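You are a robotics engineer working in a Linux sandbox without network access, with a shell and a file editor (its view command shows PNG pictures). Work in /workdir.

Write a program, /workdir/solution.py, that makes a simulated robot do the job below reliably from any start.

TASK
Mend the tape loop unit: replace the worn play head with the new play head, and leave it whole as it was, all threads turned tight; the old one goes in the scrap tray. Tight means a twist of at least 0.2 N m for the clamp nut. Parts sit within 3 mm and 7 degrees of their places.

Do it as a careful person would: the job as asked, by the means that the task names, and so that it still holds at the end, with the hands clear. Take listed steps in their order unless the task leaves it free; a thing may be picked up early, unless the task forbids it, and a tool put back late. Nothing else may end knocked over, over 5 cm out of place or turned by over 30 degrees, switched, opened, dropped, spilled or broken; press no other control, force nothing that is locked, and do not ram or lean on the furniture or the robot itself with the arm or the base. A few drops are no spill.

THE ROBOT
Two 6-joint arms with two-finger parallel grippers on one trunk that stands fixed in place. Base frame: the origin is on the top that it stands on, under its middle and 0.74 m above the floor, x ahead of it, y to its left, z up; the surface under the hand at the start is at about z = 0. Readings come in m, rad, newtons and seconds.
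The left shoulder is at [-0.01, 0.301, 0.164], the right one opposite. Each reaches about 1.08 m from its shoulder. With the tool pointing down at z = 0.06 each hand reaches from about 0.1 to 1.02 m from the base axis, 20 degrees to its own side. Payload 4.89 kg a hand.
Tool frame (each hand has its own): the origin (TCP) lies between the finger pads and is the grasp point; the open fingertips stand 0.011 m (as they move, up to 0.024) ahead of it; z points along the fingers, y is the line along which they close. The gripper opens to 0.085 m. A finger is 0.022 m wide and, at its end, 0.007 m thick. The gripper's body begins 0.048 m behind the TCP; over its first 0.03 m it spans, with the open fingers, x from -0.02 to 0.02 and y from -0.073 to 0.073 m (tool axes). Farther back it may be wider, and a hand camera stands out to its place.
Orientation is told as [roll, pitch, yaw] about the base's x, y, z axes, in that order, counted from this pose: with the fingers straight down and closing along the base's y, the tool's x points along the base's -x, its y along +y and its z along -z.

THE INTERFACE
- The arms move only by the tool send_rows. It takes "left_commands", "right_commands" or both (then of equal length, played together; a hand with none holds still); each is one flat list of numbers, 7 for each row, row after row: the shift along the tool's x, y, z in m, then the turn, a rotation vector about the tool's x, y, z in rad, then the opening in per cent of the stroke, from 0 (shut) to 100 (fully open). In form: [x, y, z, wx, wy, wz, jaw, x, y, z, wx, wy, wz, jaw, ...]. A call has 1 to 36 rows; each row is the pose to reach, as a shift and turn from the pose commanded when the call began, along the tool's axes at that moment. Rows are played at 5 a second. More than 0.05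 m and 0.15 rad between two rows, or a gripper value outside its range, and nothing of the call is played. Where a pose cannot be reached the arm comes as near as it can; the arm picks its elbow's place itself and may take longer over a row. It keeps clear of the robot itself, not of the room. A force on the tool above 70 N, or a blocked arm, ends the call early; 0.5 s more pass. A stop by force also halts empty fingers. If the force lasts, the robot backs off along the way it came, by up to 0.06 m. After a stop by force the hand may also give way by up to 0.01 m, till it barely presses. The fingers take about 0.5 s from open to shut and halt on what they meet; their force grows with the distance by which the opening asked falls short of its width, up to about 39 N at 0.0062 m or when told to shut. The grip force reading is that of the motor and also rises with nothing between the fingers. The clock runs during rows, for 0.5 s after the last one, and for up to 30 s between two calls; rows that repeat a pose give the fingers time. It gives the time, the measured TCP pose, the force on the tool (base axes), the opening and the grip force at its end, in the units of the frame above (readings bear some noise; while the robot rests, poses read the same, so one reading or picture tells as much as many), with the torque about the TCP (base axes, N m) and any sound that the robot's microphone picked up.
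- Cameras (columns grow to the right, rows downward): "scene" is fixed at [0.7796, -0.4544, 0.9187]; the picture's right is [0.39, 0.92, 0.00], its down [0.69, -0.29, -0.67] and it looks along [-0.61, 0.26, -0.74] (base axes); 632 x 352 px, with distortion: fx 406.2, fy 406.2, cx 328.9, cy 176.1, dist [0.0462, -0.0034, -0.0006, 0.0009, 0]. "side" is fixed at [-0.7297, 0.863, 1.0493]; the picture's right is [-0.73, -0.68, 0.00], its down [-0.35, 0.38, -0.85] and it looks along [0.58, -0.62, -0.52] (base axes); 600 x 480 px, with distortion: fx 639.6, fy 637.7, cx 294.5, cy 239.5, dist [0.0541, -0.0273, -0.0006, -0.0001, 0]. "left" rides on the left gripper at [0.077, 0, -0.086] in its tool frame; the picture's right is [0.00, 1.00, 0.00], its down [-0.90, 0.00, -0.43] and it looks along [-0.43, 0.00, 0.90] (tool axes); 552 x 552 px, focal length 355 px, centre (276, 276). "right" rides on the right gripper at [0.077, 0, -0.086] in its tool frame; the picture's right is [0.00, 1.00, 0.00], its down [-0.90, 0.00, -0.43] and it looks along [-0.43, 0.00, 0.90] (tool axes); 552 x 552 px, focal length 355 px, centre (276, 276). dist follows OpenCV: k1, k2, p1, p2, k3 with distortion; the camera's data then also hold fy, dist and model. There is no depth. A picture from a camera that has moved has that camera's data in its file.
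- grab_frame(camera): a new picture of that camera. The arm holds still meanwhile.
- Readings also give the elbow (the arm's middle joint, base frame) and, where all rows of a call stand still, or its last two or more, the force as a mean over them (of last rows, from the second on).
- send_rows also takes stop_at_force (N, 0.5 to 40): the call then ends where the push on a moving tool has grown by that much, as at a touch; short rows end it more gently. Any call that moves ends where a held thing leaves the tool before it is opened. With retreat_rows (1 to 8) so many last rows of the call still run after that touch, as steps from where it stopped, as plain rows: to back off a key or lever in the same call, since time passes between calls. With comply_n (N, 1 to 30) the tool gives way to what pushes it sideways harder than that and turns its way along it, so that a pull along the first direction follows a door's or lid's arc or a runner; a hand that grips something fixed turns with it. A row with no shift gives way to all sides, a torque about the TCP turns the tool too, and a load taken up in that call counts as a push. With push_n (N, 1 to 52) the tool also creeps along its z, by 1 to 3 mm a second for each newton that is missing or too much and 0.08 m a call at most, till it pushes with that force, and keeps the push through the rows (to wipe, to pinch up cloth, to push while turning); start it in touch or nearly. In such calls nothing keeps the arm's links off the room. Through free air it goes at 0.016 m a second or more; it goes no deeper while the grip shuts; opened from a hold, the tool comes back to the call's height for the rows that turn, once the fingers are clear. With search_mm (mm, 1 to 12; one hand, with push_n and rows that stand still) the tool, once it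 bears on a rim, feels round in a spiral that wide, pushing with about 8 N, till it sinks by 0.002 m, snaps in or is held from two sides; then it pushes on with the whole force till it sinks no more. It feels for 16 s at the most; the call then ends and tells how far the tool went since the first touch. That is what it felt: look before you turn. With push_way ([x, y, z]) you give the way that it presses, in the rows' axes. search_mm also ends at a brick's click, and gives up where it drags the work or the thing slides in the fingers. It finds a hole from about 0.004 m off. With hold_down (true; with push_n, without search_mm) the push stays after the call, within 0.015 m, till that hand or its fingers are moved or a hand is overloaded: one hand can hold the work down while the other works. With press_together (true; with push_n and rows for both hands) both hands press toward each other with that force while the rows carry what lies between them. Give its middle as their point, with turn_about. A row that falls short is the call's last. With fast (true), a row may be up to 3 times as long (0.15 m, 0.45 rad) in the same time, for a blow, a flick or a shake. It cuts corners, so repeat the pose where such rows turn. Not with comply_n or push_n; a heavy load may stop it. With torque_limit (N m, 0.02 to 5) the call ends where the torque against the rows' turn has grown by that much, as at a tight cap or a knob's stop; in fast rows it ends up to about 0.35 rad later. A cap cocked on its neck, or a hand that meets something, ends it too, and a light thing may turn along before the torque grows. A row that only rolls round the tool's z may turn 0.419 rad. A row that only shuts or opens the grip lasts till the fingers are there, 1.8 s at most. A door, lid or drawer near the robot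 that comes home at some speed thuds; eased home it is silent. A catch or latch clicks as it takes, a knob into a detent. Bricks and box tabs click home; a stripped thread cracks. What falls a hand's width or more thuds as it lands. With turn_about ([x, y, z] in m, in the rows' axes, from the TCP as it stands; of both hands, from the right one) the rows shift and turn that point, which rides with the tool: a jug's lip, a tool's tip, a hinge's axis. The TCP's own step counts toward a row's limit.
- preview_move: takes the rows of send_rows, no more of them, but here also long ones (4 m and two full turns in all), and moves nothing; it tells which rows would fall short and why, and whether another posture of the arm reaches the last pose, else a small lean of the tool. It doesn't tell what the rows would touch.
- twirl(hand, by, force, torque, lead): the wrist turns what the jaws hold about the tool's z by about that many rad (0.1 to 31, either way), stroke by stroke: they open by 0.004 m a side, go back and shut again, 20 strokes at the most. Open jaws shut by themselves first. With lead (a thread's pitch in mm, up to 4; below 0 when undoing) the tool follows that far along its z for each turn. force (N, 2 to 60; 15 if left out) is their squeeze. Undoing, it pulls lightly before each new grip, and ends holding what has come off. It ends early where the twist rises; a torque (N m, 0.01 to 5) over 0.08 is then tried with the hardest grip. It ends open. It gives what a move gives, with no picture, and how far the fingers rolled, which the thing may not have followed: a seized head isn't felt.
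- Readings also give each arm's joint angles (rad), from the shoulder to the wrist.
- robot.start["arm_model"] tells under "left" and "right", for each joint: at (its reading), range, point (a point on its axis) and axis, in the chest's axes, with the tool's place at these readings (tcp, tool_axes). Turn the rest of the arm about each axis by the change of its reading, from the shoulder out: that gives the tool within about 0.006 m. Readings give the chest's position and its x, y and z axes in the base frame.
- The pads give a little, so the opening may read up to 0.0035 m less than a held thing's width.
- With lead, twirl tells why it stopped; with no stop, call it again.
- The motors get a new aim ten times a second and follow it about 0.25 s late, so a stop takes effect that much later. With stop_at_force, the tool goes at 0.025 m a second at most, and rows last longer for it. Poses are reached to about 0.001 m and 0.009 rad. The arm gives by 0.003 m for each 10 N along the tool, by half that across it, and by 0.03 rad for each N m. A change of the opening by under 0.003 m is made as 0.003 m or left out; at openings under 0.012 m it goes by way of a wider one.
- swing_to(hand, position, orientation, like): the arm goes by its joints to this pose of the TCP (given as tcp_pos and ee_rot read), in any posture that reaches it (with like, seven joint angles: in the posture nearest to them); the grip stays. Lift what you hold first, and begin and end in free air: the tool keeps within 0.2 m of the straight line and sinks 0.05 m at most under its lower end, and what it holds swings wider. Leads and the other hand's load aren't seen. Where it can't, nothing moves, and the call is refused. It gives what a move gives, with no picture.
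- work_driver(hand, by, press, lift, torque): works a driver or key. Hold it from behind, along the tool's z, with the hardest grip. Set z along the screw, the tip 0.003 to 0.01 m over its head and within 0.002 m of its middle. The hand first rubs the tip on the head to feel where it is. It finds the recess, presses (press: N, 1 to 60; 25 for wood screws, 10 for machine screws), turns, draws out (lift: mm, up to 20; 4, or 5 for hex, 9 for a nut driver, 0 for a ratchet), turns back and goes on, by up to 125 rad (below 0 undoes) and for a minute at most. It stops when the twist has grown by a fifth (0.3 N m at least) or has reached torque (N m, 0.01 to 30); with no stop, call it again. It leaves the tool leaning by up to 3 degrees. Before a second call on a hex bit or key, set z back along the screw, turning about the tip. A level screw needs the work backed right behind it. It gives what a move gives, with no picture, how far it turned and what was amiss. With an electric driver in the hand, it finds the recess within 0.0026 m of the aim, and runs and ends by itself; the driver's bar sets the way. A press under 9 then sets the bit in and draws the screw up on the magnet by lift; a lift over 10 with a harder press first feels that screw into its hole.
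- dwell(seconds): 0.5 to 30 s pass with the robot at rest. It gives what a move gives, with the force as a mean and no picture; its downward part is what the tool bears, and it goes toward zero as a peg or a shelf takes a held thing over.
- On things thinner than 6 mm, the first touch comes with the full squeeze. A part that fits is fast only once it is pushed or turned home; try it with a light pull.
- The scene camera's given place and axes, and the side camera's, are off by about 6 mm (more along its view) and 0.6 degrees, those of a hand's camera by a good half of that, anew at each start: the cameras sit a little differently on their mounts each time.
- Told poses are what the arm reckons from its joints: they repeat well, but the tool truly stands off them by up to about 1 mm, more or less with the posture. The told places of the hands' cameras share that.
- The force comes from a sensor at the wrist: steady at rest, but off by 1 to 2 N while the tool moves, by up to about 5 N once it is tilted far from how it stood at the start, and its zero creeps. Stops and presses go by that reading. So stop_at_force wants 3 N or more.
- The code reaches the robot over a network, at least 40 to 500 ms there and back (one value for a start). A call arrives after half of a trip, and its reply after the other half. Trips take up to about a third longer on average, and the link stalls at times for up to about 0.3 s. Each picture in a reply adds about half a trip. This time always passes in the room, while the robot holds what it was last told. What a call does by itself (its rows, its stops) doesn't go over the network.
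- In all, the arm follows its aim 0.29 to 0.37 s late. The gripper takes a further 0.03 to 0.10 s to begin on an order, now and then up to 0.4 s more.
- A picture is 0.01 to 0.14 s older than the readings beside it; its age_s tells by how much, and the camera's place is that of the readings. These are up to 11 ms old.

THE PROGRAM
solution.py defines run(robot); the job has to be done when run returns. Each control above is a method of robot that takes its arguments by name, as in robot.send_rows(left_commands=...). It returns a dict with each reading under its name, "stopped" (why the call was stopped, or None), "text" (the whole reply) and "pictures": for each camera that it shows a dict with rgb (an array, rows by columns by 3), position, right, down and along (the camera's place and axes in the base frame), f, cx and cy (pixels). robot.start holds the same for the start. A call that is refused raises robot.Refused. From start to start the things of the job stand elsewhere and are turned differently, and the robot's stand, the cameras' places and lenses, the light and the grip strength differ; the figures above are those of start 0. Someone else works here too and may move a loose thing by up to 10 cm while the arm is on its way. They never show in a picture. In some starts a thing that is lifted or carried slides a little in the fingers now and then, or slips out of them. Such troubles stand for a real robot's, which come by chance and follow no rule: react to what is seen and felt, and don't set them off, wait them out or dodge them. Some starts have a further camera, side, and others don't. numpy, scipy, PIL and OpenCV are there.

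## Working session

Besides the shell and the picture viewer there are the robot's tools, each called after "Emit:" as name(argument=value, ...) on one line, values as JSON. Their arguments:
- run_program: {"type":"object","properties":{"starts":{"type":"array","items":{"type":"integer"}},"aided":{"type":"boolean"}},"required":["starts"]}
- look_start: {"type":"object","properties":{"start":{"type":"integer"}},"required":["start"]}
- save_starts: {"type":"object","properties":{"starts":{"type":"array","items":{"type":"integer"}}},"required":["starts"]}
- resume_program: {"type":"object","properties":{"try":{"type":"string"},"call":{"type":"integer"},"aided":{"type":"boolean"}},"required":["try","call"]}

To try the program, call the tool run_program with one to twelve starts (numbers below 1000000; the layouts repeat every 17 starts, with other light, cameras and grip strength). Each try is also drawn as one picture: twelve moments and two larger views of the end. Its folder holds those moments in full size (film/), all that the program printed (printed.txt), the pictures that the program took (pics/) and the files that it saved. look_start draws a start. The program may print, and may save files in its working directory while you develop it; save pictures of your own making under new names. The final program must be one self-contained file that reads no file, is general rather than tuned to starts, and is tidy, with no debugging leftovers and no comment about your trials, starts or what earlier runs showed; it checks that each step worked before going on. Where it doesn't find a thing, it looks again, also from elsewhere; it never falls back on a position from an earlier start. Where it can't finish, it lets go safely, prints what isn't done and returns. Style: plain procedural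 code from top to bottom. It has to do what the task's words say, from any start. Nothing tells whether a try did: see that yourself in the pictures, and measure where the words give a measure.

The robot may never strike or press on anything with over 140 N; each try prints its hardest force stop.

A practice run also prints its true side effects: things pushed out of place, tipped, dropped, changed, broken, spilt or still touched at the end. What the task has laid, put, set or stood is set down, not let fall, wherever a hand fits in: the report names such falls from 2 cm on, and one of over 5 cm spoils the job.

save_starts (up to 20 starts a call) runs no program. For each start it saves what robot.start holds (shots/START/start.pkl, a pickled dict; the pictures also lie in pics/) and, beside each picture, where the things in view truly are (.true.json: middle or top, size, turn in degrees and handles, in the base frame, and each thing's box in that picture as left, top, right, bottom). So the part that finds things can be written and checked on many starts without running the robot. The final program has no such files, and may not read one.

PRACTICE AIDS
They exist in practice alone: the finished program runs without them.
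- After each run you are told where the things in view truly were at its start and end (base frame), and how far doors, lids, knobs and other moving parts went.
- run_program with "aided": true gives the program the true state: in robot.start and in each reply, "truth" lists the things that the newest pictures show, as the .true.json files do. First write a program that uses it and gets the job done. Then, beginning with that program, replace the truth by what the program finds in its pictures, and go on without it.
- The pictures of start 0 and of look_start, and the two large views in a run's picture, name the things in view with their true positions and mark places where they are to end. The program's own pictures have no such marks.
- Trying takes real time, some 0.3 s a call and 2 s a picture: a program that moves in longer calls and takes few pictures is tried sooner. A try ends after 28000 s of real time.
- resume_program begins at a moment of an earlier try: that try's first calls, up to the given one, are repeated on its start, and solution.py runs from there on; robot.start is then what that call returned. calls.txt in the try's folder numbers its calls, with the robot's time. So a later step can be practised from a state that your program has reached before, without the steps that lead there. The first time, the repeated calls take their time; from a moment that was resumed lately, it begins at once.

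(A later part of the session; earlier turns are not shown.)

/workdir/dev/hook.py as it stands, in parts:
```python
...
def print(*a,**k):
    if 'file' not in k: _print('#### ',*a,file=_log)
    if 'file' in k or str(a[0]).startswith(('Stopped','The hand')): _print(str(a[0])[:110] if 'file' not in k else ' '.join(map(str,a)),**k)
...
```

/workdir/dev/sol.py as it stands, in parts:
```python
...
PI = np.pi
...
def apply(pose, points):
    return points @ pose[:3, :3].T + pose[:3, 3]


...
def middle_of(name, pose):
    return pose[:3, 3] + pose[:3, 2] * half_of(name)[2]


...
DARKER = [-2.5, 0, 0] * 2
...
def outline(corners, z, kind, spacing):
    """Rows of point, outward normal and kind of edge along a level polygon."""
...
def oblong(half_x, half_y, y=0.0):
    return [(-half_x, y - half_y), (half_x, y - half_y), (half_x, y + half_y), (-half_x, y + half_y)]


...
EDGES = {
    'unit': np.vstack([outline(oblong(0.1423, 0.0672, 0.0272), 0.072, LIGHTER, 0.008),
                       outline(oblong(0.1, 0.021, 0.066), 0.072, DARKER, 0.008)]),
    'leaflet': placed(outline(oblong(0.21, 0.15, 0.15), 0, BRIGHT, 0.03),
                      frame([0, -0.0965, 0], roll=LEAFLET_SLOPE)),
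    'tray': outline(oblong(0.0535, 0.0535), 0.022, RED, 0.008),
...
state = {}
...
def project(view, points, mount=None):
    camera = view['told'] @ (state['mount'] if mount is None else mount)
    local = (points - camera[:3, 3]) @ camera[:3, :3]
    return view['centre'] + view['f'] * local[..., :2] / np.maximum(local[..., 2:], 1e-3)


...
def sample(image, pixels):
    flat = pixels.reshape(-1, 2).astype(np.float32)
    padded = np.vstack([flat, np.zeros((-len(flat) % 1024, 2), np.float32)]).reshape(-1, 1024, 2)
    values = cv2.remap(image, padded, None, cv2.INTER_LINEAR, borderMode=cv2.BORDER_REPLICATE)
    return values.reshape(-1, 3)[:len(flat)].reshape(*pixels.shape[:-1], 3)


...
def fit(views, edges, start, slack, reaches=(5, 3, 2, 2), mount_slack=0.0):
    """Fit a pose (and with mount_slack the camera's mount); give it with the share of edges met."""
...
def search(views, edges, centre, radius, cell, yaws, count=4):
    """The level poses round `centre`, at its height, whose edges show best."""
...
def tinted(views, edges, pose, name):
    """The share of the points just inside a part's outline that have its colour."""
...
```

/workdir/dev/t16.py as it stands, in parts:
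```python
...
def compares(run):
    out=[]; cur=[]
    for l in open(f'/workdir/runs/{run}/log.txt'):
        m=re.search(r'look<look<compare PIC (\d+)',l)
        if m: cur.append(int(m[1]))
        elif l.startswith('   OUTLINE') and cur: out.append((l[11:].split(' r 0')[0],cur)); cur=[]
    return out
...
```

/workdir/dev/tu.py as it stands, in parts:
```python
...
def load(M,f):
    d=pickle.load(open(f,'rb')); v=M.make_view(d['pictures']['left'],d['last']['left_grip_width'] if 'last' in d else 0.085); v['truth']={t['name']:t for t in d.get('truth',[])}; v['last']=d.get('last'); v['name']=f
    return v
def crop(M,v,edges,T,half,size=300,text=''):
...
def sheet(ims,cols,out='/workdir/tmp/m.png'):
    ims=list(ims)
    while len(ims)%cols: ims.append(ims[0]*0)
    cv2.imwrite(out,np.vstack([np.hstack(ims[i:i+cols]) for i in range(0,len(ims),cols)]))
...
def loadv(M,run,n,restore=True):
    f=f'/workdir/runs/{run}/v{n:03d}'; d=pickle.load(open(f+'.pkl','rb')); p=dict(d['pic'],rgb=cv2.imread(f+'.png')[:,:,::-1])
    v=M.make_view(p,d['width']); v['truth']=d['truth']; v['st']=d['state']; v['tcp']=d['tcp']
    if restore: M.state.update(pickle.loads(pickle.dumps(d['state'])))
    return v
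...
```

```bash
cd /workdir; cat dev/sh1.py; grep -n "PIC" runs/026_start2/log.txt | sed -n 1,60p | awk '{print $2,$4}' | tr '\n' ';' | sed 's/look<look<//g' | cut -c1-900; echo;  grep -n "PIC\|DROP" runs/026_start4/log.txt | sed -n 1,30p | awk '{print $2,$4}' | tr '\n' ';' | sed 's/look<look<//g' | cut -c1-700
```

```text
# sh1.py run:n run:n ... -> sheet of raw pictures
from tu import *
ims=[]
size=int(os.environ.get('SZ',400))
for a in sys.argv[1:]:
    r,ns=a.split(':'); r=r.replace('_','_start')
    for n in ns.split(','):
        im=cv2.imread(f'/workdir/runs/{r}/v{int(n):03d}.png'); im=np.ascontiguousarray((255*(im[::-1,::-1]/255)**.7).astype(np.uint8)); im=cv2.resize(im,(size,size),interpolation=cv2.INTER_AREA)
        cv2.putText(im,f'{r} {n}',(3,14),0,.45,(255,255,0),1); ims.append(im)
sheet(ims,int(os.environ.get('C',4)))
survey 1;survey 2;survey 3;survey 4;look_round_unit 5;look_round_unit 6;look_round_unit 7;look_round_unit 8;look_at 9;look_at 10;confirm 11;compare 12;compare 13;compare 14;compare 15;compare 16;compare 17;compare 18;compare 19;look_at 20;look_at 21;look_at 22;confirm 23;look_at 24;look_at 25;confirm 26;confirm 27;compare 28;compare 29;compare 30;compare 31;compare 32;compare 33;compare 34;compare 35;look_at 36;look_at 37;look_at 38;compare 39;compare 40;compare 41;compare 42;compare 43;compare 44;compare 45;compare 46;look_at 47;look_at 48;look_at 49;compare 50;compare 51;compare 52;compare 53;compare 54;compare 55;compare 56;compare 57;look_at 58;look_at 59;look_at 60;

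survey 1;survey 2;survey 3;survey 4;look_round_unit 5;look_round_unit 6;look_round_unit 7;look_round_unit 8;look_at 9;look_at 10;confirm 11;look_at 12;look_at 13;confirm 14;confirm 15;DROP at;compare 16;compare 17;compare 18;compare 19;compare 20;compare 21;compare 22;compare 23;look_at 24;look_at 25;look_at 26;compare 27;compare 28;compare 29;
```

```bash
cd /workdir/dev; SZ=330 C=4 python3 sh1.py 026_2:32,33,36,37 026_4:20,21,24,25
```

```text
(no output)
```

View /workdir/tmp/m.png

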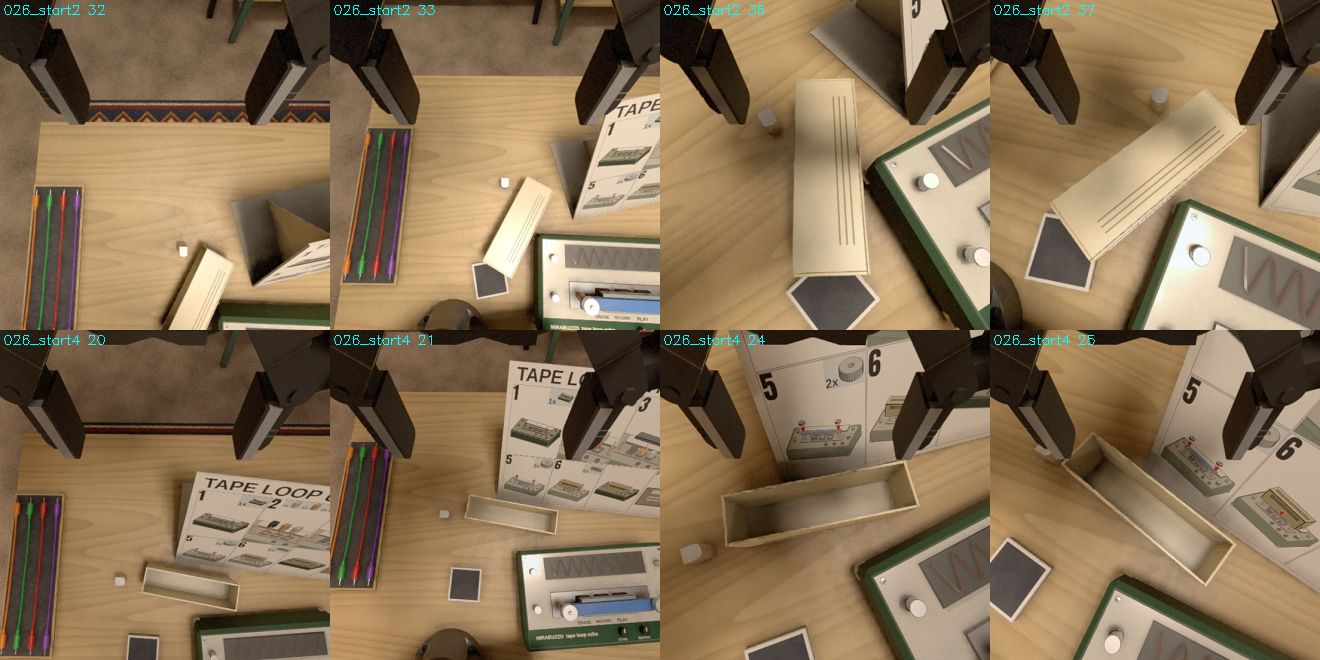

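```bash
cd /workdir/dev; cat tu.py; cat t16.py; for r in 2 3 4 5 11 15; do echo -n "$r: "; awk '/DROP cover/{on=1} /==== STEP/{on=0} on&&/look_at.*PIC/{printf "%s ",$NF}' ../runs/026_start$r/log.txt; echo; done
```

```text
import sys,pickle,time,glob,os; sys.path.insert(0,'/workdir/dev')
import numpy as np, cv2
np.set_printoptions(precision=2,suppress=True,linewidth=200)
def load(M,f):
    d=pickle.load(open(f,'rb')); v=M.make_view(d['pictures']['left'],d['last']['left_grip_width'] if 'last' in d else 0.085); v['truth']={t['name']:t for t in d.get('truth',[])}; v['last']=d.get('last'); v['name']=f
    return v
def crop(M,v,edges,T,half,size=300,text=''):
    c=M.apply(T,edges[:,:3].mean(0)); uv=M.project(v,c); d=np.linalg.norm(c-v['told'][:3,3]); s=size/(2*half*v['f']/d)
    A=np.array([[-s,0,size/2+s*uv[0]],[0,-s,size/2+s*uv[1]]])
    im=cv2.warpAffine(v['rgb'][:,:,::-1],A,(size,size),flags=cv2.INTER_CUBIC); im=np.ascontiguousarray((255*np.clip(im/max(np.percentile(im,99.5),1),0,1)**.7).astype(np.uint8))
    t=M.trace(v,edges,T,2)
    for i,p in enumerate(M.project(v,M.apply(T,edges[:,:3]))@A[:,:2].T+A[:,2]):
        if np.abs(p).max()<1e4: cv2.circle(im,(int(p[0]),int(p[1])),1,(0,255,0) if t['weights'][i]>.3 and abs(t['offsets'][i])<1.2 else (0,0,255) if t['seen'][i] else (255,0,0),-1)
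    cv2.putText(im,text,(3,14),0,.45,(255,255,0),1)
    return im
def sheet(ims,cols,out='/workdir/tmp/m.png'):
    ims=list(ims)
    while len(ims)%cols: ims.append(ims[0]*0)
    cv2.imwrite(out,np.vstack([np.hstack(ims[i:i+cols]) for i in range(0,len(ims),cols)]))
def rundir(s): return f'/workdir/runs/{"008" if s in (2,3,8,11) else "013"}_start{s}'
def loadv(M,run,n,restore=True):
    f=f'/workdir/runs/{run}/v{n:03d}'; d=pickle.load(open(f+'.pkl','rb')); p=dict(d['pic'],rgb=cv2.imread(f+'.png')[:,:,::-1])
    v=M.make_view(p,d['width']); v['truth']=d['truth']; v['st']=d['state']; v['tcp']=d['tcp']
    if restore: M.state.update(pickle.loads(pickle.dumps(d['state'])))
    return v
def full(M,v,edges,T,size=552,text=''):
    im=np.ascontiguousarray((255*(v['rgb'][::-1,::-1,::-1]/255)**.7).astype(np.uint8)); im=cv2.resize(im,(size,size),interpolation=cv2.INTER_CUBIC); k=size/552
    t=M.trace(v,edges,T,2)
    for i,p in enumerate((551.5-M.project(v,M.apply(T,edges[:,:3])))*k):
        if np.abs(p).max()<1e4: cv2.circle(im,(int(p[0]),int(p[1])),1,(0,255,0) if t['weights'][i]>.3 and abs(t['offsets'][i])<1.2 else (0,0,255) if t['seen'][i] else (255,0,0),-1)
    cv2.putText(im,text,(3,14),0,.45,(255,255,0),1)
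    return im
# t16.py run:k [...]  replay the k-th compare of a run; SHOW=1 draws
from tu import *
import sol as M, re
from sol import *
def compares(run):
    out=[]; cur=[]
    for l in open(f'/workdir/runs/{run}/log.txt'):
        m=re.search(r'look<look<compare PIC (\d+)',l)
        if m: cur.append(int(m[1]))
        elif l.startswith('   OUTLINE') and cur: out.append((l[11:].split(' r 0')[0],cur)); cur=[]
    return out
def load_compare(run,k):
    name,pics=compares(run)[k]
    d=pickle.load(open(f'/workdir/runs/{run}/v{pics[0]:03d}.pkl','rb'))
    refs=d['refs']['near pictures']+d['refs']['far pictures']; pairs=[]
    for n in pics:
        h=pickle.load(open(f'/workdir/runs/{run}/v{n:03d}.pkl','rb'))['hand']
        r=min(refs,key=lambda r:np.linalg.norm(np.r_[r[2][:3]-h[:3],.1*wrap(r[2][3]-h[3])]))
        pairs.append((dict(loadv(M,run,r[0]),places=r[1]),loadv(M,run,n)))
    state['random']=np.random.default_rng(0)
    return name,pairs
TN={'cover':'head cover','nut':'clamp nut','bar':'clamp bar','shield':'head shield'}
def truth(name,views,c):
    tn=TN.get(kind_of(name),name.replace('head','play head'))
    tr=[x for v in views for x in v['truth'] if x['name']==tn]
    return min(tr,key=lambda x:np.linalg.norm(x['centre']-c)) if tr else None
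if __name__=='__main__':
  ims=[]
  for a in sys.argv[1:]:
    run,k=a.split(':'); run=run.replace('_','_start')
    for k in (range(len(compares(run))) if k=='*' else [int(k)]):
        name,pairs=load_compare(run,k); views=[v for _,v in pairs]; last=state['things'][name][:3,3]*[1,1,0]
        votes=[changes(v,o,name) for o,v in pairs]; txt=f'{run[:3]}_{run[9:]}:{k} {name}'
        for r in (.15,.45)[:1+int(os.environ.get('WIDE',1))]:
            pose,q=fit_outline(name,views,votes,last,r); c=middle_of(name,pose); t=truth(name,views,c)
            txt+=' | q %.2f tilt %.0f %s %s'%(q,np.degrees(np.arccos(abs(pose[2,2]))),t and ((c-t['centre'])*1000).round(),t and t['tilt'])
            if r==.15: p0=pose
        print(txt)
        for v,w in zip(views,votes):
            im=np.ascontiguousarray((255*(v['rgb'][:,:,::-1]/255)**.7*(.5+.5*v['free'][...,None])).astype(np.uint8))
            cs,_=cv2.findContours((w>.3).astype(np.uint8),cv2.RETR_LIST,cv2.CHAIN_APPROX_SIMPLE); cv2.drawContours(im,cs,-1,(0,255,0),1)
            for p,col in ((p0,(0,0,255)),(pose,(255,0,0)))[::-1]: cv2.polylines(im,[cv2.convexHull(project(v,apply(p,body_of(name))).clip(-3000,3000).astype(np.int32))],True,col,2)
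            ims.append(cv2.resize(im[::-1,::-1],(300,300),interpolation=cv2.INTER_AREA))
  if ims: sheet(ims[:16],4)
2: 36 37 38 47 48 49 58 59 60 69 70 71 80 81 82 
3: 24 25 26 35 36 37 46 47 48 
4: 24 25 26 35 36 37 46 47 48 57 58 59 68 69 70 
5: 226 227 228 
11: 24 25 26 150 151 152 
15: 24 25 26 
```

```bash
cd /workdir/dev; cat > t22.py <<'EOF'
from tu import *
import sol as M
from sol import *
cases=[('026_start2',[36,37,38]),('026_start4',[24,25,26]),('026_start5',[226,227,228]),('026_start11',[24,25,26]),('026_start11',[150,151,152]),('026_start15',[24,25,26])]
FAINT=[7,5,0,-7,5,0]
T={'cover':M.EDGES['cover'],
 'top':outline(oblong(.0985,.026),.065,FAINT,.012),
 'side':np.vstack([outline(oblong(0.0985, 0.0325), 0.052, FAINT, 0.012),outline(oblong(0.075, 0.0008, -0.0085), 0.052, DARKER, 0.02),outline(oblong(0.075, 0.0008, -0.0205), 0.052, DARKER, 0.02)]),
 'side0':M.EDGES['cover on its side'],
 'ud0':M.EDGES['cover upside down'],
 'ud':np.vstack([outline(oblong(0.0985, 0.026), 0.065, [5,5,0]*2, 0.012),outline(oblong(0.096, 0.0235), 0.065, [-6,0,0]*2, 0.012)])}
ims=[]
for run,ns in cases:
    views=[loadv(M,run,n) for n in ns]; c=middle_of('cover',state['things']['cover'])*[1,1,0]
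    txt=run[9:]; best=None
    for k,e in T.items():
        st=search(views,e,c,.05,.0022,np.arange(0,2*PI if 'side' in k else PI,.04))
        r=[fit(views,e,s,np.array([.004,.004,.0003,.001,.001,.08]),(10,5,3,2,2)) for s in st]; p,q=max(r,key=lambda x:x[1])
        txt+=' | %s %.2f t%.2f'%(k,q,tinted(views,e,p,'cover'))
        if k in('side','ud','cover') and (best is None or q>best[0]): best=q,e,p
    q,e,p=best; rim=e[:40]; pts=apply(p,rim[:,:3]-.003*rim[:,3:6]); v=views[0]
    print(txt, np.median(sample(v['tone'],project(v,pts)),0)-state['wood'])
    ims+= [crop(M,v,e,p,.12,330,run) for v in views[:2]]
sheet(ims,4)
EOF
python3 t22.py
```

```text
2 | cover 0.25 t0.03 | top 0.44 t0.74 | side 0.59 t0.79 | side0 0.48 t0.77 | ud0 0.19 t0.75 | ud 0.24 t0.42 [-0.05  0.18  0.09]
4 | cover 0.39 t0.00 | top 0.91 t0.24 | side 0.24 t0.50 | side0 0.21 t0.39 | ud0 0.85 t0.22 | ud 0.89 t0.23 [-0.39  0.    0.04]
5 | cover 0.40 t0.92 | top 0.28 t0.69 | side 0.92 t0.77 | side0 0.90 t0.77 | ud0 0.20 t0.68 | ud 0.21 t0.69 [0.19 0.23 0.1 ]
11 | cover 0.38 t0.70 | top 0.29 t0.65 | side 0.16 t0.72 | side0 0.18 t0.80 | ud0 0.19 t0.58 | ud 0.16 t0.82 [-0.82  0.04  0.03]
11 | cover 0.94 t1.00 | top 0.81 t0.87 | side 0.21 t0.48 | side0 0.15 t0.55 | ud0 0.38 t0.87 | ud 0.39 t0.87 [0.11 0.53 0.17]
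15 | cover 0.86 t0.95 | top 0.84 t0.63 | side 0.25 t0.59 | side0 0.19 t0.54 | ud0 0.36 t0.63 | ud 0.40 t0.63 [-0.62  0.47  0.15]
```

View /workdir/tmp/m.png

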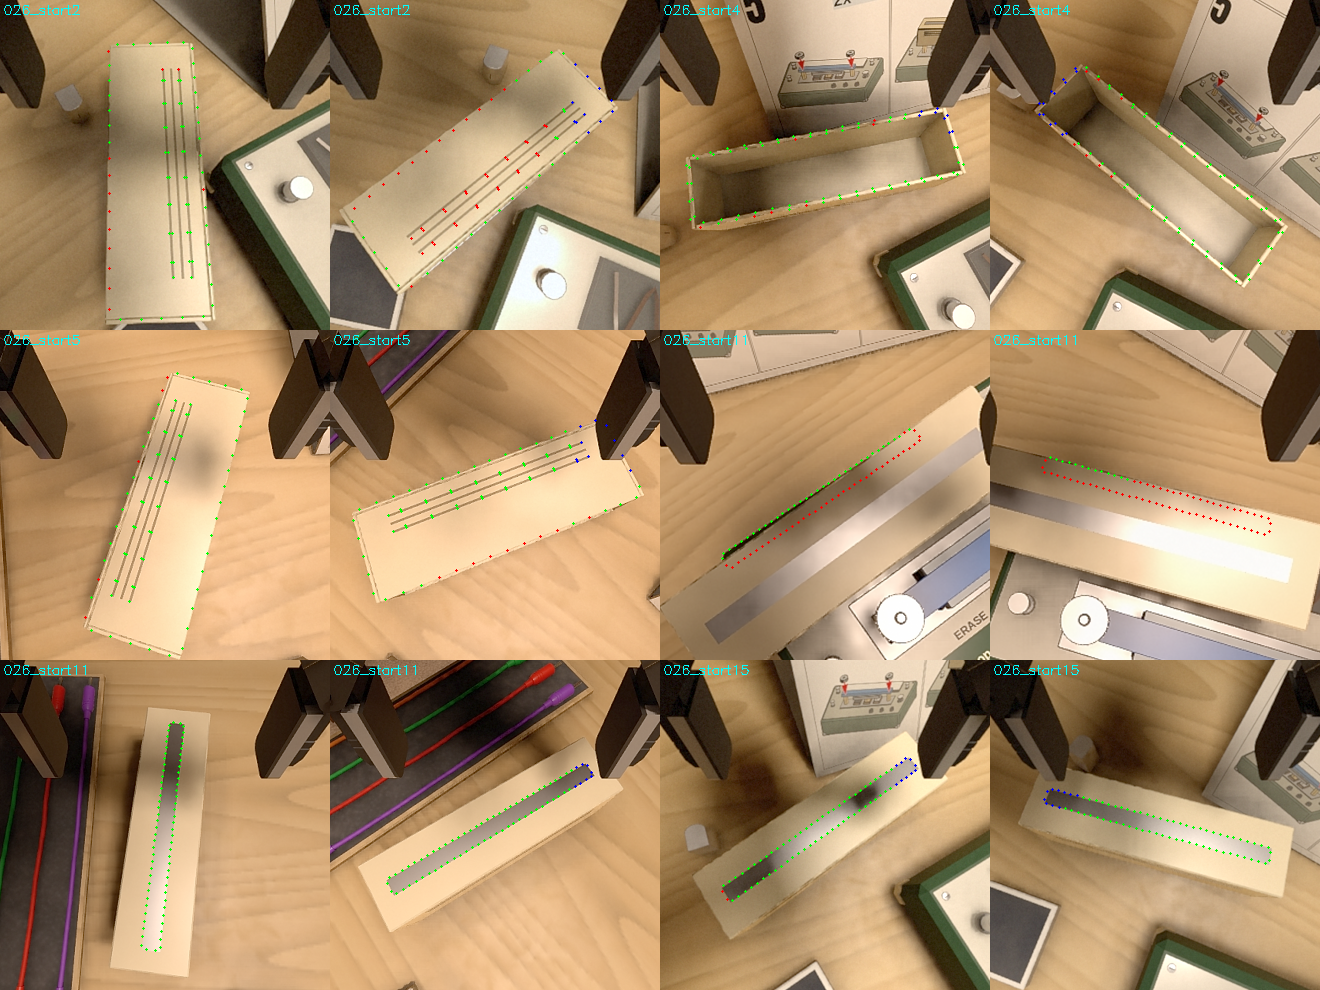

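```bash
cd /workdir; cat > dev/lg.sh <<'EOF'
#!/bin/sh
# lg.sh dir from-regex nlines width
d=$(echo $1 | sed 's/_\([0-9]\)/_start\1/')
awk -v pat="$2" '$0~pat{on=1} on' /workdir/runs/$d/log.txt | grep -v "wind_back\|line_up\|look<\|preview:\|unscrew\|screw_on\|travel<compare\|travel<look_at\|survey<\|travel<look_round" | sed -e 's/stopped in row \([0-9]*\) (left hand): the force on the tool ch.*/STOP/;s/stopped in row \([0-9]*\) (left hand): //;s/, / /g;s/stop_at_force/saf/;s/move<//;s/\.[0-9]\([] ]\)/\1/g;s/the left tool went since the first touch//;s/ T [-0-9.]*//;s/set_opening/so/;s/^[0-9]* t[0-9]* //;s/Trying again as//' -e "s/'//g" | cut -c1-${4:-150} | head -${3:-30}
EOF
sh dev/lg.sh 026_3 "DROP cover" 45 140
```

```text
   DROP cover at [-29 20 201]
travel<bring_over<lay_down 9  [175 101 201] [0 -1.38] F [-0 -0 -0] w 61 IH [-22 -4 65] y8 t49 
travel<bring_over<lay_down 1  [175 102 201] [0 -1.38] F [-0 -0 -0] w 0 IH [-23 -4 66] y8 t49 
####   the cover slipped out of the fingers.
rise 7  [175 102 267] [0 -1.38] F [-0 -0 -0] w 0  
   OUTLINE cover r 0 q 3.58 [182 82 113] tilt 81 ERR [6 3 -10] tilt 49 3.4s
   FIND cover r 0.02 q 0.26 cover [172 95 81] -71 ERR [-3 16] -0 tilt 49 0.6s
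travel<go_over<approach 6  [182 81 196] [0 -1.24] F [0 -0 -0] w 85  
grasp<grasp 11 {saf: 6} [182 82 144] [0 -1.24] F [-0 -0 0] w 85  
so<grasp<grasp 1  [181 80 154] [-0 -1.22] F [-3 -2 26] w 55  
take<approach 9 {saf: 12} [182 80 178] [-0.01 -1.23] F [-0 2 23] w 15 IH [-1 -6 15] y5 t48 
rise<take 12  [181 82 198] [-0 -1.24] F [0 0 0] w 0 IH [-3 -6 35] y4 t48 the held thing left the tool; the commanded pose is now the measure
####   the cover slipped out of the fingers.
rise 4  [181 82 231] [-0 -1.24] F [0 -0 -0] w 0  
   OUTLINE cover r 0 q 3.56 [182 84 117] tilt 80 ERR [5 5 -6] tilt 48 3.2s
   FIND cover r 0.02 q 0.28 cover [170 96 81] 110 ERR [-6 17] 0 tilt 48 0.5s
travel<go_over<approach 30  [181 84 200] [0 1] F [0 -0 0] w 85  
grasp<grasp 11 {saf: 6} [182 83 148] [0 1] F [0 -0 0] w 85  
so<grasp<grasp 1  [181 81 158] [0 1.92] F [-4 -1 27] w 48  
take<approach 9 {saf: 12} [182 82 181] [0 1.92] F [-2 0 25] w 8 IH [2 5 18] y14 t47 
rise<take 11  [182 83 195] [0 1] F [0 -0 -0] w 0 IH [4 8 30] y0 t46 the held thing left the tool; the commanded pose is now the measured one
####   the cover slipped out of the fingers.
rise 4  [181 83 225] [0 1] F [0 -0 0] w 0  
   OUTLINE cover r 0 q 3.49 [180 80 123] tilt 79 ERR [5 1 -0] tilt 46 3.1s
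   FIND cover r 0.02 q 0.24 cover [168 95 81] 109 ERR [-6 16] 0 tilt 46 0.5s
travel<go_over<approach 6  [180 80 207] [0 -1.23] F [0 -0 0] w 85  
grasp<grasp 11 {saf: 6} [180 80 154] [0 -1.23] F [-0 -0 0] w 85  
so<grasp<grasp 1  [180 79 164] [-0 -1.22] F [-0 2 26] w 39  
take<approach 9 {saf: 12} [181 79 184] [-0 -1.23] F [3 0 15] w 2 IH [1 -5 20] y17 t47 
####   the cover slipped out of the fingers.
rise 4  [180 80 203] [-0 -1.23] F [0 -0 -0] w 0  the held thing left the tool; the commanded pose is now the measured one
####  Stopped as a move ended early: the held thing left the tool; the commanded pose is now the measured one. Not done: take off the cover;
rise<let_go 2  [180 80 214] [0 -1.23] F [0 -0 0] w 0  
travel<let_go 12  [359 330 420] [0 0] F [0 0 0] w 85  
==== END t 324 mount [0 -1 5 0 1 -1]
```

```bash
cd /workdir; sh dev/lg.sh 026_15 "DROP left" 48 150
```

```text
   DROP left nut at [-36 49 148]
travel<bring_over<lay_down 13  [261 154 125] [-0.01 1.41] F [-0 0 -0] w 32 IH [-17 35 25] y0 t166 
travel<bring_over<lay_down 1  [261 154 125] [-0 1.41] F [-0 -0 0] w 0 IH [-17 35 26] y0 t166 
####   the left nut slipped out of the fingers.
rise 6  [262 154 177] [-0 1.41] F [-0 -0 -0] w 0  
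   OUTLINE left nut r 0 q 1.10 [229 177 84] tilt 68 ERR [1 140 -40] tilt 0 2.4s
   FIND left nut r 0.02 q 0.73 nut [229 177 72] 88 ERR [-0 0] -40 tilt 166 0.0s
travel<drag_clear<approach 10  [237 173 176] [0.35 -0.55] F [-1 0 0] w 85  
so<drag_clear<approach 1  [236 173 176] [0.34 -0.55] F [-1 -0 0] w 0  
drag_clear<approach 26 {saf: 4} [237 173 111] [0.34 -0.55] F [-0 -0 0] w 0  STOP
   !!MOVED nut [[0.23 0.177 0.081] [0.228 0.037 0.124]] -> [0.222 0.205 0.082] 164
drag_clear<approach<remove 7 {push_n: 5 push_way: [-0.33819667724779134 -1.3877787807814457e-17 0.9410754526065133]} [229 201 112] [0.34 -0.55] F [1 -
rise<drag_clear 7  [228 202 179] [0.35 -0.55] F [-0 -0 -0] w 0  
   OUTLINE left nut r 0 q 1.40 [221 206 78] tilt 2 ERR [-7 169 -46] tilt 0 2.3s
   FIND left nut r 0.02 q 0.00 nut [0 0 0] -0 ERR [-222 -206] -40 tilt 164 0.0s
travel<drag_clear<approach 16  [221 206 178] [0 0.29] F [0 -0 -0] w 85  
so<drag_clear<approach 1  [221 206 178] [0 0.28] F [0 -0 0] w 0  
drag_clear<approach 28 {saf: 4} [221 206 113] [0 0.28] F [0 -0 1] w 0  STOP
drag_clear<approach<remove 11 {push_n: 5 push_way: [-5.421010862427522e-20 0.0019999986666669333 0.9999980000006665]} [220 266 103] [0 0.28] F [0 -0 -
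rise<drag_clear 6  [220 266 163] [-0 0.28] F [-0 -0 -0] w 0  
   OUTLINE left nut r 0 q 1.48 [224 219 78] tilt 4 ERR [-4 182 -46] tilt 0 2.4s
   FIND left nut r 0.02 q 0.62 nut [224 220 72] 173 ERR [-0 0] 44 tilt 170 0.0s
travel<go_over<approach 16  [232 222 174] [0 0.24] F [-1 -0 1] w 85  
   FIND left nut r 0.008 q 0.49 nut [224 219 72] 173 ERR [-0 -0] 44 tilt 170 0.0s
grasp<grasp 15 {saf: 6} [232 221 100] [0 0.24] F [-2 -1 1] w 41  
so<grasp<grasp 1  [232 221 100] [0 0.24] F [-1 -0 1] w 25  
so<take<approach 1  [232 221 100] [0 0.24] F [-1 -0 1] w 25 IH [1 0 -2] y0 t170 
rise<take 10  [232 221 158] [0 0.24] F [-1 -0 0] w 25 IH [1 0 -2] y0 t170 
travel<bring_over<lay_down 36  [369 501 42] [0 0.02] F [-2 -1 0] w 25 IH [1 -0 -2] y0 t170 
travel<bring_over<lay_down 2  [373 505 42] [0 0] F [-1 -1 0] w 25 IH [0 -0 -2] y0 t170 
lower_onto<lay_down 13 {saf: 4} [373 505 27] [0 0] F [-1 -0 0] w 25 IH [0 -0 -1] y0 t180 STOP
so<release<release 1  [374 505 27] [0 -0] F [-1 -0 0] w 39  
rise<release 4  [373 505 78] [0 -0] F [-1 -0 0] w 39  
travel<go_over<approach 10  [365 505 76] [0 -0.78] F [0 0 -0] w 85  
   FIND left nut r 0.11 q 0.76 nut [364 506 0] 180 ERR [-2 1] -25 tilt 180 0.0s
lies_upside_down<lies_upside_down 9 {saf: 6} [363 506 33] [0 -0.78] F [-0 0 -0] w 41  
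so<lies_upside_down<lies_upside_down 1  [363 506 33] [0 -0.78] F [0 -0 -0] w 18  
so<lies_upside_down<lies_upside_down 1  [363 506 33] [0 -0.78] F [-0 -0 -0] w 41  
rise<lies_upside_down 3  [363 506 58] [0 -0.78] F [-0 -0 -1] w 41  
   PROBE nut True/t180
travel<go_over<approach 22  [364 519 76] [0.87 1.57] F [0 1 1] w 85  
grasp<grasp 11 {saf: 6} [364 517 25] [0.87 1.57] F [-0 1 2] w 41  
so<grasp<grasp 1  [364 517 25] [0.87 1.57] F [0 1 2] w 25  
so<take<approach 1  [364 518 25] [0.87 1.57] F [-0 1 2] w 25 IH [2 0 1] y0 t180 
rise<take 3  [364 517 37] [0.87 1.57] F [0 0 0] w 25 IH [2 -0 1] y0 t180 
travel<bring_over<lay_down 32  [489 429 36] [-0 -3.14] F [-1 -0 1] w 25 IH [2 -0 1] y0 t90 
lower_onto<lay_down 13 {saf: 4} [489 431 25] [-0 -3.14] F [-1 -0 2] w 25 IH [1 -0 1] y0 t90 STOP
so<release<release 1  [489 430 25] [-0 -3.13] F [-1 -0 1] w 38  
```

```bash
cd /workdir; sh dev/lg.sh 026_7 "DROP left" 1500 150 | grep -E "DROP|####|MOVED nut|STEP|OUTLINE left|FIND left|stopped|thud" | cut -c1-150 | head -42
```

```text
   DROP left nut at [-65 50 153]
####   the left nut slipped out of the fingers.
   OUTLINE left nut r 0 q 3.26 [196 161 85] tilt 44 ERR [26 150 -39] tilt 0 2.3s
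   FIND left nut r 0.02 q 0.98 nut [196 161 81] -104 ERR [-0 0] 7 tilt 0 0.0s
   FIND left nut r 0.008 q 1.03 nut [196 161 81] -104 ERR [-0 0] 7 tilt 0 0.0s
####   a move ended early: the held thing left the tool; the commanded pose is now the measured one.
==== STEP remove right nut t 268.0
==== STEP remove bar t 353.1
   DROP bar at [-145 142 171]
####   the bar slipped out of the fingers.
####   the bar slipped out of the fingers.
==== STEP remove shield t 546.3
   DROP shield at [1 66 133]
####   the shield slipped out of the fingers.
==== STEP record_unit t 640.1
==== STEP scrap_worn_head t 658.9
   DROP worn head at [49 20 167]
####   the worn head slipped out of the fingers.
####   the fingers did not close on the worn head.
==== STEP refit new head t 812.1
==== STEP refit shield t 850.2
==== STEP refit bar t 876.0
   DROP bar at [-325 303 103]
####   the bar slipped out of the fingers.
==== STEP refit right nut t 1026.7
==== STEP refit left nut t 1125.5
   FIND left nut r 0.008 q 0.17 nut [191 155 81] -104 ERR [1 2] 23 tilt 48 0.0s
   OUTLINE left nut r 0 q 0.27 [166 16 84] tilt 8 ERR [-4 5 -40] tilt 0 2.7s
   FIND left nut r 0 q 0.00 nut [0 0 0] -0 ERR [-170 -11] 43 tilt 0 0.2s
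   FIND left nut r 0 q 0.59 nut [747 126 0] -104 ERR [577 115] 28 tilt 0 3.8s
   FIND left nut r 0.11 q 0.60 nut [756 48 0] -104  0.0s
   FIND left nut r 0.13 q 0.27 nut [755 -71 0] -104  0.1s
   OUTLINE left nut r 0 q 0.00 [926 188 21] tilt 69 ERR [756 177 -103] tilt 0 1.9s
   FIND left nut r 0 q 0.19 nut [752 -95 0] -104  0.1s
   FIND left nut r 0 q 0.58 nut [749 125 0] -104 ERR [579 114] 28 tilt 0 3.2s
####   the fingers did not close on the left nut.
   FIND left nut r 0.13 q 0.22 nut [757 -2 0] 75  0.1s
   OUTLINE left nut r 0 q -0.00 [898 200 19] tilt 48 ERR [728 189 -105] tilt 0 2.0s
   FIND left nut r 0 q 0.26 nut [801 -3 0] 75  0.1s
   FIND left nut r 0 q 0.54 nut [748 125 0] 75 ERR [578 114] 28 tilt 0 3.1s
   FIND left nut r 0.11 q 0.60 nut [756 47 0] 75  0.0s
   FIND left nut r 0.13 q 0.21 nut [780 -59 0] 75  0.1s
```

```bash
cd /workdir; sh dev/lg.sh 026_15 "PROBE nut" 60 130 | sed -n 9,60p; echo; sh dev/lg.sh 026_11 "PROBE nut True/t0" 300 130 | grep -E "MOVED nut|####|so<release|so<grasp|PROBE|OUTL" | head -20
```

```text
so<release<release 1  [489 430 25] [-0 -3.13] F [-1 -0 1] w 38  
rise<release 8  [489 429 136] [-0 -3.13] F [-1 0 1] w 38  
travel<go_over<approach 36  [405 448 173] [0 -1.19] F [-0 0 0] w 84  
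travel<go_over<approach 12  [455 419 154] [0.87 -2.55] F [2 2 -0] w 84  
grasp<grasp 23 {saf: 6} [455 419 44] [0.87 -2.54] F [2 1 -1] w 44  
so<grasp<grasp 1  [455 420 44] [0.87 -2.54] F [2 2 -0] w 0  
so<grasp<grasp 1  [455 419 44] [0.87 -2.54] F [2 2 -0] w 44  
####   the fingers did not close on the left nut.
rise 12  [456 420 154] [0.87 -2.54] F [2 2 -1] w 44  
   FIND left nut r 0.13 q 0.23 nut [376 428 0] -90 ERR [-96 -8] -29 tilt 90 0.0s
   OUTLINE left nut r 0 q 1.03 [473 439 11] tilt 14 ERR [245 402 -113] tilt 0 2.0s
   FIND left nut r 0.02 q 0.13 nut [467 439 0] 18 ERR [-5 2] -10 tilt 90 0.0s
travel<go_over<approach 6  [473 438 76] [0 -1.24] F [0 -0 0] w 85  
grasp<grasp 11 {saf: 6} [473 438 25] [0 -1.24] F [0 -0 0] w 41  
so<grasp<grasp 1  [473 438 25] [0 -1.24] F [0 -0 0] w 13  
take<approach 9 {saf: 12} [473 438 50] [0 -1.24] F [0 -0 -0] w 13 IH [-2 0 -2] y0 t90 
rise<take 1  [473 439 52] [0 -1.24] F [0 -0 -1] w 13 IH [-2 0 -2] y0 t90 
travel<bring_over<lay_down 6  [452 402 47] [-0.24 -0.79] F [0 0 -0] w 13 IH [-1 -0 -2] y0 t90 
lower_onto<lay_down 17 {saf: 4} [452 402 26] [-0.24 -0.78] F [0 -0 0] w 13 IH [-1 0 -2] y0 t90 STOP
so<release<release 1  [451 402 26] [-0.24 -0.79] F [1 -0 -0] w 27  
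rise<release 3  [451 402 61] [-0.24 -0.78] F [0 0 -0] w 27  
   FIND left nut r 0.13 q 0.31 nut [377 429 0] 45 ERR [-77 29] 1 tilt 90 0.0s
   OUTLINE left nut r 0 q 0.93 [455 403 11] tilt 17 ERR [227 366 -113] tilt 0 1.7s
   FIND left nut r 0.02 q 0.09 nut [448 400 0] -48 ERR [-6 0] -2 tilt 90 0.0s
   FIND left nut r 0 q 0.11 nut [447 598 0] -48 ERR [-7 198] -2 tilt 90 0.1s
   FIND left nut r 0 q 0.09 nut [102 371 0] -48 ERR [-125 334] 30 tilt 0 3.0s
   FIND left nut r 0 q 0.55 nut [764 226 0] -48 ERR [309 -173] -2 tilt 90 3.6s
travel<go_over<approach 20  [763 226 75] [0 -0.84] F [-0 0 -0] w 85  
   FIND left nut r 0.11 q 0.42 nut [764 227 0] -48  0.0s
   FIND left nut r 0.13 q 0.02 nut [786 101 0] -48  0.1s
   OUTLINE left nut r 0 q 0.00 [619 151 188] tilt 67 ERR [391 114 64] tilt 0 1.8s
   FIND left nut r 0 q 0.00 nut [0 0 0] -0  0.1s
   FIND left nut r 0 q 0.45 nut [749 153 0] -48 ERR [521 116] 30 tilt 0 3.2s
   FIND left nut r 0 q 0.49 nut [762 226 0] -48 ERR [307 -173] -2 tilt 90 3.2s
####  Stopped as the left nut is nowhere to be seen. Not done: take off the left nut; take off the right nut; take off the bar; ta
rise<let_go 1  [420 499 420] [0.35 0] F [-1 -1 -0] w 85  
travel<let_go 8  [360 329 419] [0 0] F [-0 -0 -0] w 85  
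==== END t 768 mount [1 1 -1 3 -0 2]

   PROBE nut True/t0
so<grasp<grasp 1  [258 -11 107] [0.78 0.02] F [0 -0 0] w 24  
so<release<release 1  [465 295 24] [-0.78 -0] F [2 -1 -0] w 38  
so<grasp<grasp 1  [501 295 25] [0.87 0] F [0 0 0] w 24  
so<release<release 1  [350 266 25] [-0 1.58] F [2 -0 -1] w 38  
   PROBE nut True/t180
so<grasp<grasp 1  [360 281 26] [0.88 0] F [0 -0 0] w 24  
   !!MOVED nut [[0.335 0.22 0.007] [0.484 0.295 0.014]] -> [0.484 0.29 0.013] 90
so<release<release 1  [465 295 25] [-0 -0] F [2 -1 -0] w 38  
   !!MOVED nut [[0.335 0.22 0.007] [0.484 0.29 0.013]] -> [0.484 0.295 0.013] 90
so<grasp<grasp 1  [502 294 26] [0.87 0] F [-0 -0 0] w 24  
so<release<release 1  [350 266 25] [-0 1.57] F [2 -0 -1] w 38  
   PROBE nut True/t0
so<grasp<grasp 1  [350 268 25] [0.87 -1.57] F [3 -1 -1] w 24  
   !!MOVED nut [[0.335 0.22 0.007] [0.485 0.295 0.015]] -> [0.485 0.291 0.013] 90
so<release<release 1  [465 295 25] [-0 -0] F [1 -0 -0] w 38  
   !!MOVED nut [[0.335 0.22 0.007] [0.485 0.291 0.013]] -> [0.484 0.295 0.013] 90
so<grasp<grasp 1  [502 295 25] [0.87 0] F [-0 0 0] w 25  
so<release<release 1  [350 266 25] [-0 1.57] F [2 -0 -1] w 38  
   PROBE nut True/tNone
```

```bash
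cd /workdir; sh dev/lg.sh 026_5 "DROP worn" 80 140 | grep -v "^rise\|^so<grasp" | head -52
```

```text
   DROP worn head at [112 98 153]
travel<bring_over<scrap_worn_head 24  [260 -114 139] [0 0.15] F [0 1 0] w 26 IH [-109 13 104] y21 t90 heard: thud
travel<bring_over<scrap_worn_head 1  [260 -114 139] [0 0.15] F [-0 1 0] w 0 IH [-109 13 104] y21 t90 
####   the worn head slipped out of the fingers.
   OUTLINE worn head r 0 q 2.09 [364 -86 10] tilt 90 ERR [-2 0 1] tilt 90 2.6s
   FIND worn head r 0.02 q 0.44 head on its side [353 -93 9] 118 ERR [0 -0] -1 tilt 90 0.1s
travel<go_over<approach 16  [353 -87 97] [0.61 -3.02] F [1 0 0] w 85  
grasp<grasp 13 {saf: 6} [353 -86 35] [0 -3.02] F [1 0 -0] w 51  
   !!MOVED worn play head [0.366 -0.086 0.009] 120 90 -> [0.368 -0.083 0.009] 108 90
take<scrap_worn_head 9 {saf: 12} [353 -86 60] [0 -3.02] F [0 -0 -1] w 21 IH [2 -2 3] y13 t90 
travel<bring_over<scrap_worn_head 34  [258 -282 109] [0.67 0.36] F [-1 2 -0] w 21 IH [3 -2 3] y21 t86 
   FIND tray r 0.11 q 0.38 tray [247 -289 0] 19 ERR [-0 -1] -1 tilt 0 0.0s
####   the tray was not where it had been.
travel<bring_over<lay_down 36  [287 89 159] [0.66 1.18] F [-2 1 0] w 21 IH [3 -2 2] y15 t86 
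travel<bring_over<lay_down 21  [320 247 63] [0.66 1.57] F [-1 1 0] w 21 IH [2 -2 3] y-10 t87 
lower_onto<lay_down 18 {saf: 4} [320 247 37] [0.67 1.57] F [-1 2 1] w 21 IH [2 -2 4] y12 t87 STOP
so<release<release 1  [320 247 37] [0.67 1.57] F [-1 2 0] w 35  
   FIND tray r 0.13 q 0.95 tray [247 -288 0] 20 ERR [0 -0] -0 tilt 0 0.1s
   FIND worn head r 0.13 q 0.95 head on its side [320 215 9] -171 ERR [-2 0] -1 tilt 90 0.4s
travel<go_over<approach 14  [322 245 76] [0.87 1.37] F [-2 2 0] w 85  
   FIND worn head r 0.11 q 0.66 head on its side [321 215 9] -172 ERR [-1 0] -2 tilt 90 0.0s
grasp<grasp 11 {saf: 6} [322 245 26] [0.87 1.34] F [-2 2 0] w 47  
   !!MOVED worn play head [0.322 0.231 0.01] 28 87 -> [0.319 0.227 0.009] 171 90
so<take<scrap_worn_head 1  [322 245 26] [0.87 1.34] F [-2 2 -0] w 22 IH [2 -0 3] y-25 t90 
travel<bring_over<scrap_worn_head 36  [268 -95 133] [-0.17 -0.34] F [-0 0 0] w 22 IH [2 -0 3] y-1 t149 
travel<bring_over<scrap_worn_head 17  [242 -271 103] [-0 -1.22] F [-2 1 -0] w 22 IH [2 0 2] y-0 t178 
   FIND tray r 0.11 q 0.84 tray [246 -287 0] 20 ERR [-0 0] -0 tilt 0 0.0s
lower_onto<scrap_worn_head 32 {saf: 4} [240 -271 54] [-0 -1.22] F [-1 2 -0] w 22 IH [2 -0 2] y-0 t178 the left forearm leant on something up
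####   the worn head did not reach the floor of the tray.
travel<bring_over<lay_down 36  [370 78 121] [-0 -1.01] F [-0 1 -0] w 22 IH [2 -1 3] y-0 t178 the left forearm leant on something up to 5 N h
travel<bring_over<lay_down 36  [497 417 56] [-0 -0.82] F [-1 1 -0] w 22 IH [2 0 2] y-0 t178 hardest press of base trunk or arm so far: 73 N 
travel<bring_over<lay_down 6  [517 472 45] [-0 -0.79] F [-1 0 0] w 22 IH [2 -1 2] y0 t178 hardest press of base trunk or arm so far: 73 N st
lower_onto<lay_down 14 {saf: 4} [517 472 33] [-0 -0.79] F [-0 1 -0] w 22 IH [2 -0 3] y0 t179 hardest press of base trunk or arm so far: 73 N
so<release<release 1  [517 472 33] [-0 -0.79] F [-1 0 -0] w 36  hardest press of base trunk or arm so far: 73 N stops so far: 1
   FIND worn head r 0.13 q 0.84 head [529 460 0] 45 ERR [-0 0] 0 tilt 180 0.2s
travel<go_over<approach 4  [529 459 91] [0 0.79] F [0 0 0] w 85  hardest press of base trunk or arm so far: 73 N stops so far: 1
   FIND worn head r 0.11 q 0.97 head [530 460 0] 45 ERR [0 0] 0 tilt 180 0.0s
grasp<grasp 11 {saf: 6} [530 460 40] [0 0.79] F [0 0 0] w 34  hardest press of base trunk or arm so far: 73 N stops so far: 1
so<take<scrap_worn_head 1  [530 460 40] [0 0.79] F [0 0 1] w 18 IH [0 -0 0] y-0 t180 hardest press of base trunk or arm so far: 73 N stops s
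travel<bring_over<scrap_worn_head 36  [405 130 114] [0 0] F [0 2 -0] w 18 IH [0 -0 0] y-0 t180 hardest press of base trunk or arm so far: 73
travel<bring_over<scrap_worn_head 36  [255 -265 112] [0 0.37] F [-0 1 -0] w 18 IH [1 -0 -0] y-0 t180 hardest press of base trunk or arm so f
travel<bring_over<scrap_worn_head 3  [246 -288 113] [0 0.36] F [-0 1 -0] w 18 IH [1 0 0] y-1 t180 hardest press of base trunk or arm so far:
   FIND tray r 0.11 q 0.88 tray [245 -289 0] 20 ERR [-2 -1] -0 tilt 0 0.0s
lower_onto<scrap_worn_head 32 {saf: 4} [245 -290 45] [-0 0.35] F [0 0 1] w 18 IH [0 0 0] y-0 t180 hardest press of base trunk or arm so far:
so<release<release 1  [245 -290 45] [-0 0.35] F [-0 0 -0] w 32  hardest press of base trunk or arm so far: 73 N stops so far: 1
==== STEP refit new head t 1146.1
travel<go_over<approach 21  [280 333 88] [0 -0.38] F [0 0 0] w 84  hardest press of base trunk or arm so far: 73 N stops so far: 1
   FIND new head r 0.11 q 0.97 head [276 339 0] -4 ERR [0 0] 0 tilt 0 0.0s
grasp<grasp 10 {saf: 6} [276 339 48] [0 -0.08] F [-0 0 0] w 34  left hand out of reach approached as far as the arm can: row 10 (row 10: the
####   a move ended early: out of reach.
travel<go_over<approach 16  [276 332 90] [0.35 -1.65] F [0 0 -0] w 85  hardest press of base trunk or arm so far: 73 N stops so far: 1
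   FIND new head r 0.11 q 1.03 head [276 339 0] -4 ERR [0 0] 0 tilt 0 0.0s
```

```bash
cd /workdir; grep -l "leant\|hardest press" runs/0[12]*/log.txt; grep -h -m2 "leant" runs/026_start5/log.txt | cut -c1-420; grep -h "leant" runs/0[12]*/log.txt | sed 's/.*\(the [a-z ]* leant on[a-z ]* up to [0-9]* N\).*/\1/' | sort | uniq -c; grep -m1 -B3 "out of reach" runs/026_start5/log.txt | cut -c1-400 | tail -2; grep -c . runs/026_start5/calls.txt; grep -n "leant" runs/026_start5/log.txt | head -1 | cut -c1-40
```

```text
runs/026_start5/log.txt
586 t1071 move<lower_onto<scrap_worn_head 32 {'stop_at_force': 4} [240.0, -271.6, 54.9] [-0.7, -1.22] F [-1.0, 2.0, -0.1] T 0.04 w 22.0 IH [2.0, -0.0, 2.0] y-0 t178 the left forearm leant on something, up to 75 N hardest press of base, trunk or arm so far: 73 N stops so far: 1 stopped in row 21 (left hand): the arm was blocked (forearm on something outside); the 
587 t1072 move<rise<empty_hand 1  [240.0, -271.8, 55.2] [-0.7, -1.22] F [-1.0, 2.1, 0.2] T 0.04 w 22.0 IH [3.0, -0.0, 3.0] y-0 t178 the left forearm leant on something, up to 13 N hardest press of base, trunk or arm so far: 73 N stops so far: 1
      1 586 t1071 move<lower_onto<scrap_worn_head 32 {'stop_at_force': 4} [240.0, -271.6, 54.9] [-0.7, -1.22] F [-1.0, 2.0, -0.1] T 0.04 w 22.0 IH [2.0, -0.0, 2.0] y-0 t178 the left forearm leant on something, up to 75 N hardest press of base, trunk or arm so far: 73 N stops so far: 1 stopped in row 21 (left hand): the arm was blocked (forearm on something outside); the 
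      1 587 t1072 move<rise<empty_hand 1  [240.0, -271.8, 55.2] [-0.7, -1.22] F [-1.0, 2.1, 0.2] T 0.04 w 22.0 IH [3.0, -0.0, 3.0] y-0 t178 the left forearm leant on something, up to 13 N hardest press of base, trunk or arm so far: 73 N stops so far: 1
      1 589 t1082 travel<bring_over<lay_down 36  [370.4, 78.3, 121.2] [-0.7, -1.01] F [-0.7, 1.4, -0.1] T 0.0 w 22.0 IH [2.0, -1.0, 3.0] y-0 t178 the left forearm leant on something, up to 5 N hardest press of base, trunk or arm so far: 73 N stops so far: 1
622 t1154 move<line_up<grasp 4  [276.3, 339.9, 88.6] [0.0, -0.08] F [0.4, 0.7, -0.4] T 0.0 w 34.0  hardest press of base, trunk or arm so far: 73 N stops so far: 1
623 t1157 move<grasp<grasp 10 {'stop_at_force': 6} [276.4, 339.8, 48.0] [0.0, -0.08] F [-0.6, 0.9, 0.1] T 0.0 w 34.0  left hand out of reach, approached as far as the arm can: row 10 (row 10: the arm would meet the robot's body; short by 0.007 m and 0.0 rad) hardest press of base, trunk or arm so far: 73 N stops so f
1667
531:586 t1071 move<lower_onto<scrap_worn
```

```bash
cd /workdir; python3 - <<'EOF'
import cv2,numpy as np
a=cv2.imread('start0/pics/000_side.png'); b=cv2.imread('start0/pics/000_scene.png')
b=cv2.resize(b,(int(632*480/352),480)); cv2.imwrite('tmp/m.png',np.hstack([a,b]))
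EOF
sed -n 584,588p runs/026_start5/calls.txt | cut -c1-200; ls runs/026_start5 | grep -v "^v" ; python3 - <<'EOF'
import pickle
d=pickle.load(open('/workdir/shots/0/start.pkl','rb'))
import numpy as np
for j in d['arm_model']['left']['joints'] if 'joints' in d['arm_model']['left'] else d['arm_model']['left'].items(): print(str(j)[:200])
EOF
```

```text
584 1064.5 s grab_frame
585 1066.0 s send_rows
586 1070.7 s send_rows
587 1071.8 s send_rows
588 1073.6 s preview_move
calls.txt
film
film.png
log.txt
pics
printed.txt
solution.py
('at', [0.53407, 0.4105, 0.00017, 1.09223, 1.50203, 1.5708, 0.53407])
('range', [[-2.96706, 2.96706], [-1.65806, 1.95477], [0.0, 0.0], [0.03491, 2.86234], [-1.15192, 4.76475], [-2.96706, 2.96706], [-3.05433, 3.05433]])
('point', [[0.06, 0.42, 0.0], [-0.0102, 0.3012, 0.0], [-0.0102, 0.3012, 0.0], [0.2025, 0.3276, 0.3897], [0.5391, 0.1286, 0.4163], [0.4744, 0.0192, 0.4163], [0.5604, -0.0316, 0.3162]])
('axis', [[0.0, 0.0, -1.0], [0.509, 0.8608, 0.0], [0.0, 0.0, 0.0], [0.509, 0.8608, 0.0], [-0.509, -0.8608, 0.0], [0.8608, -0.509, -0.0009], [0.0008, -0.0004, 1.0]])
('slides', [False, False, False, False, False, False, False])
('tcp', [0.5603, -0.0316, 0.1742])
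('tool_axes', [[-1.0, -0.0001, 0.0008], [-0.0001, 1.0, 0.0004], [-0.0008, 0.0004, -1.0]])
```

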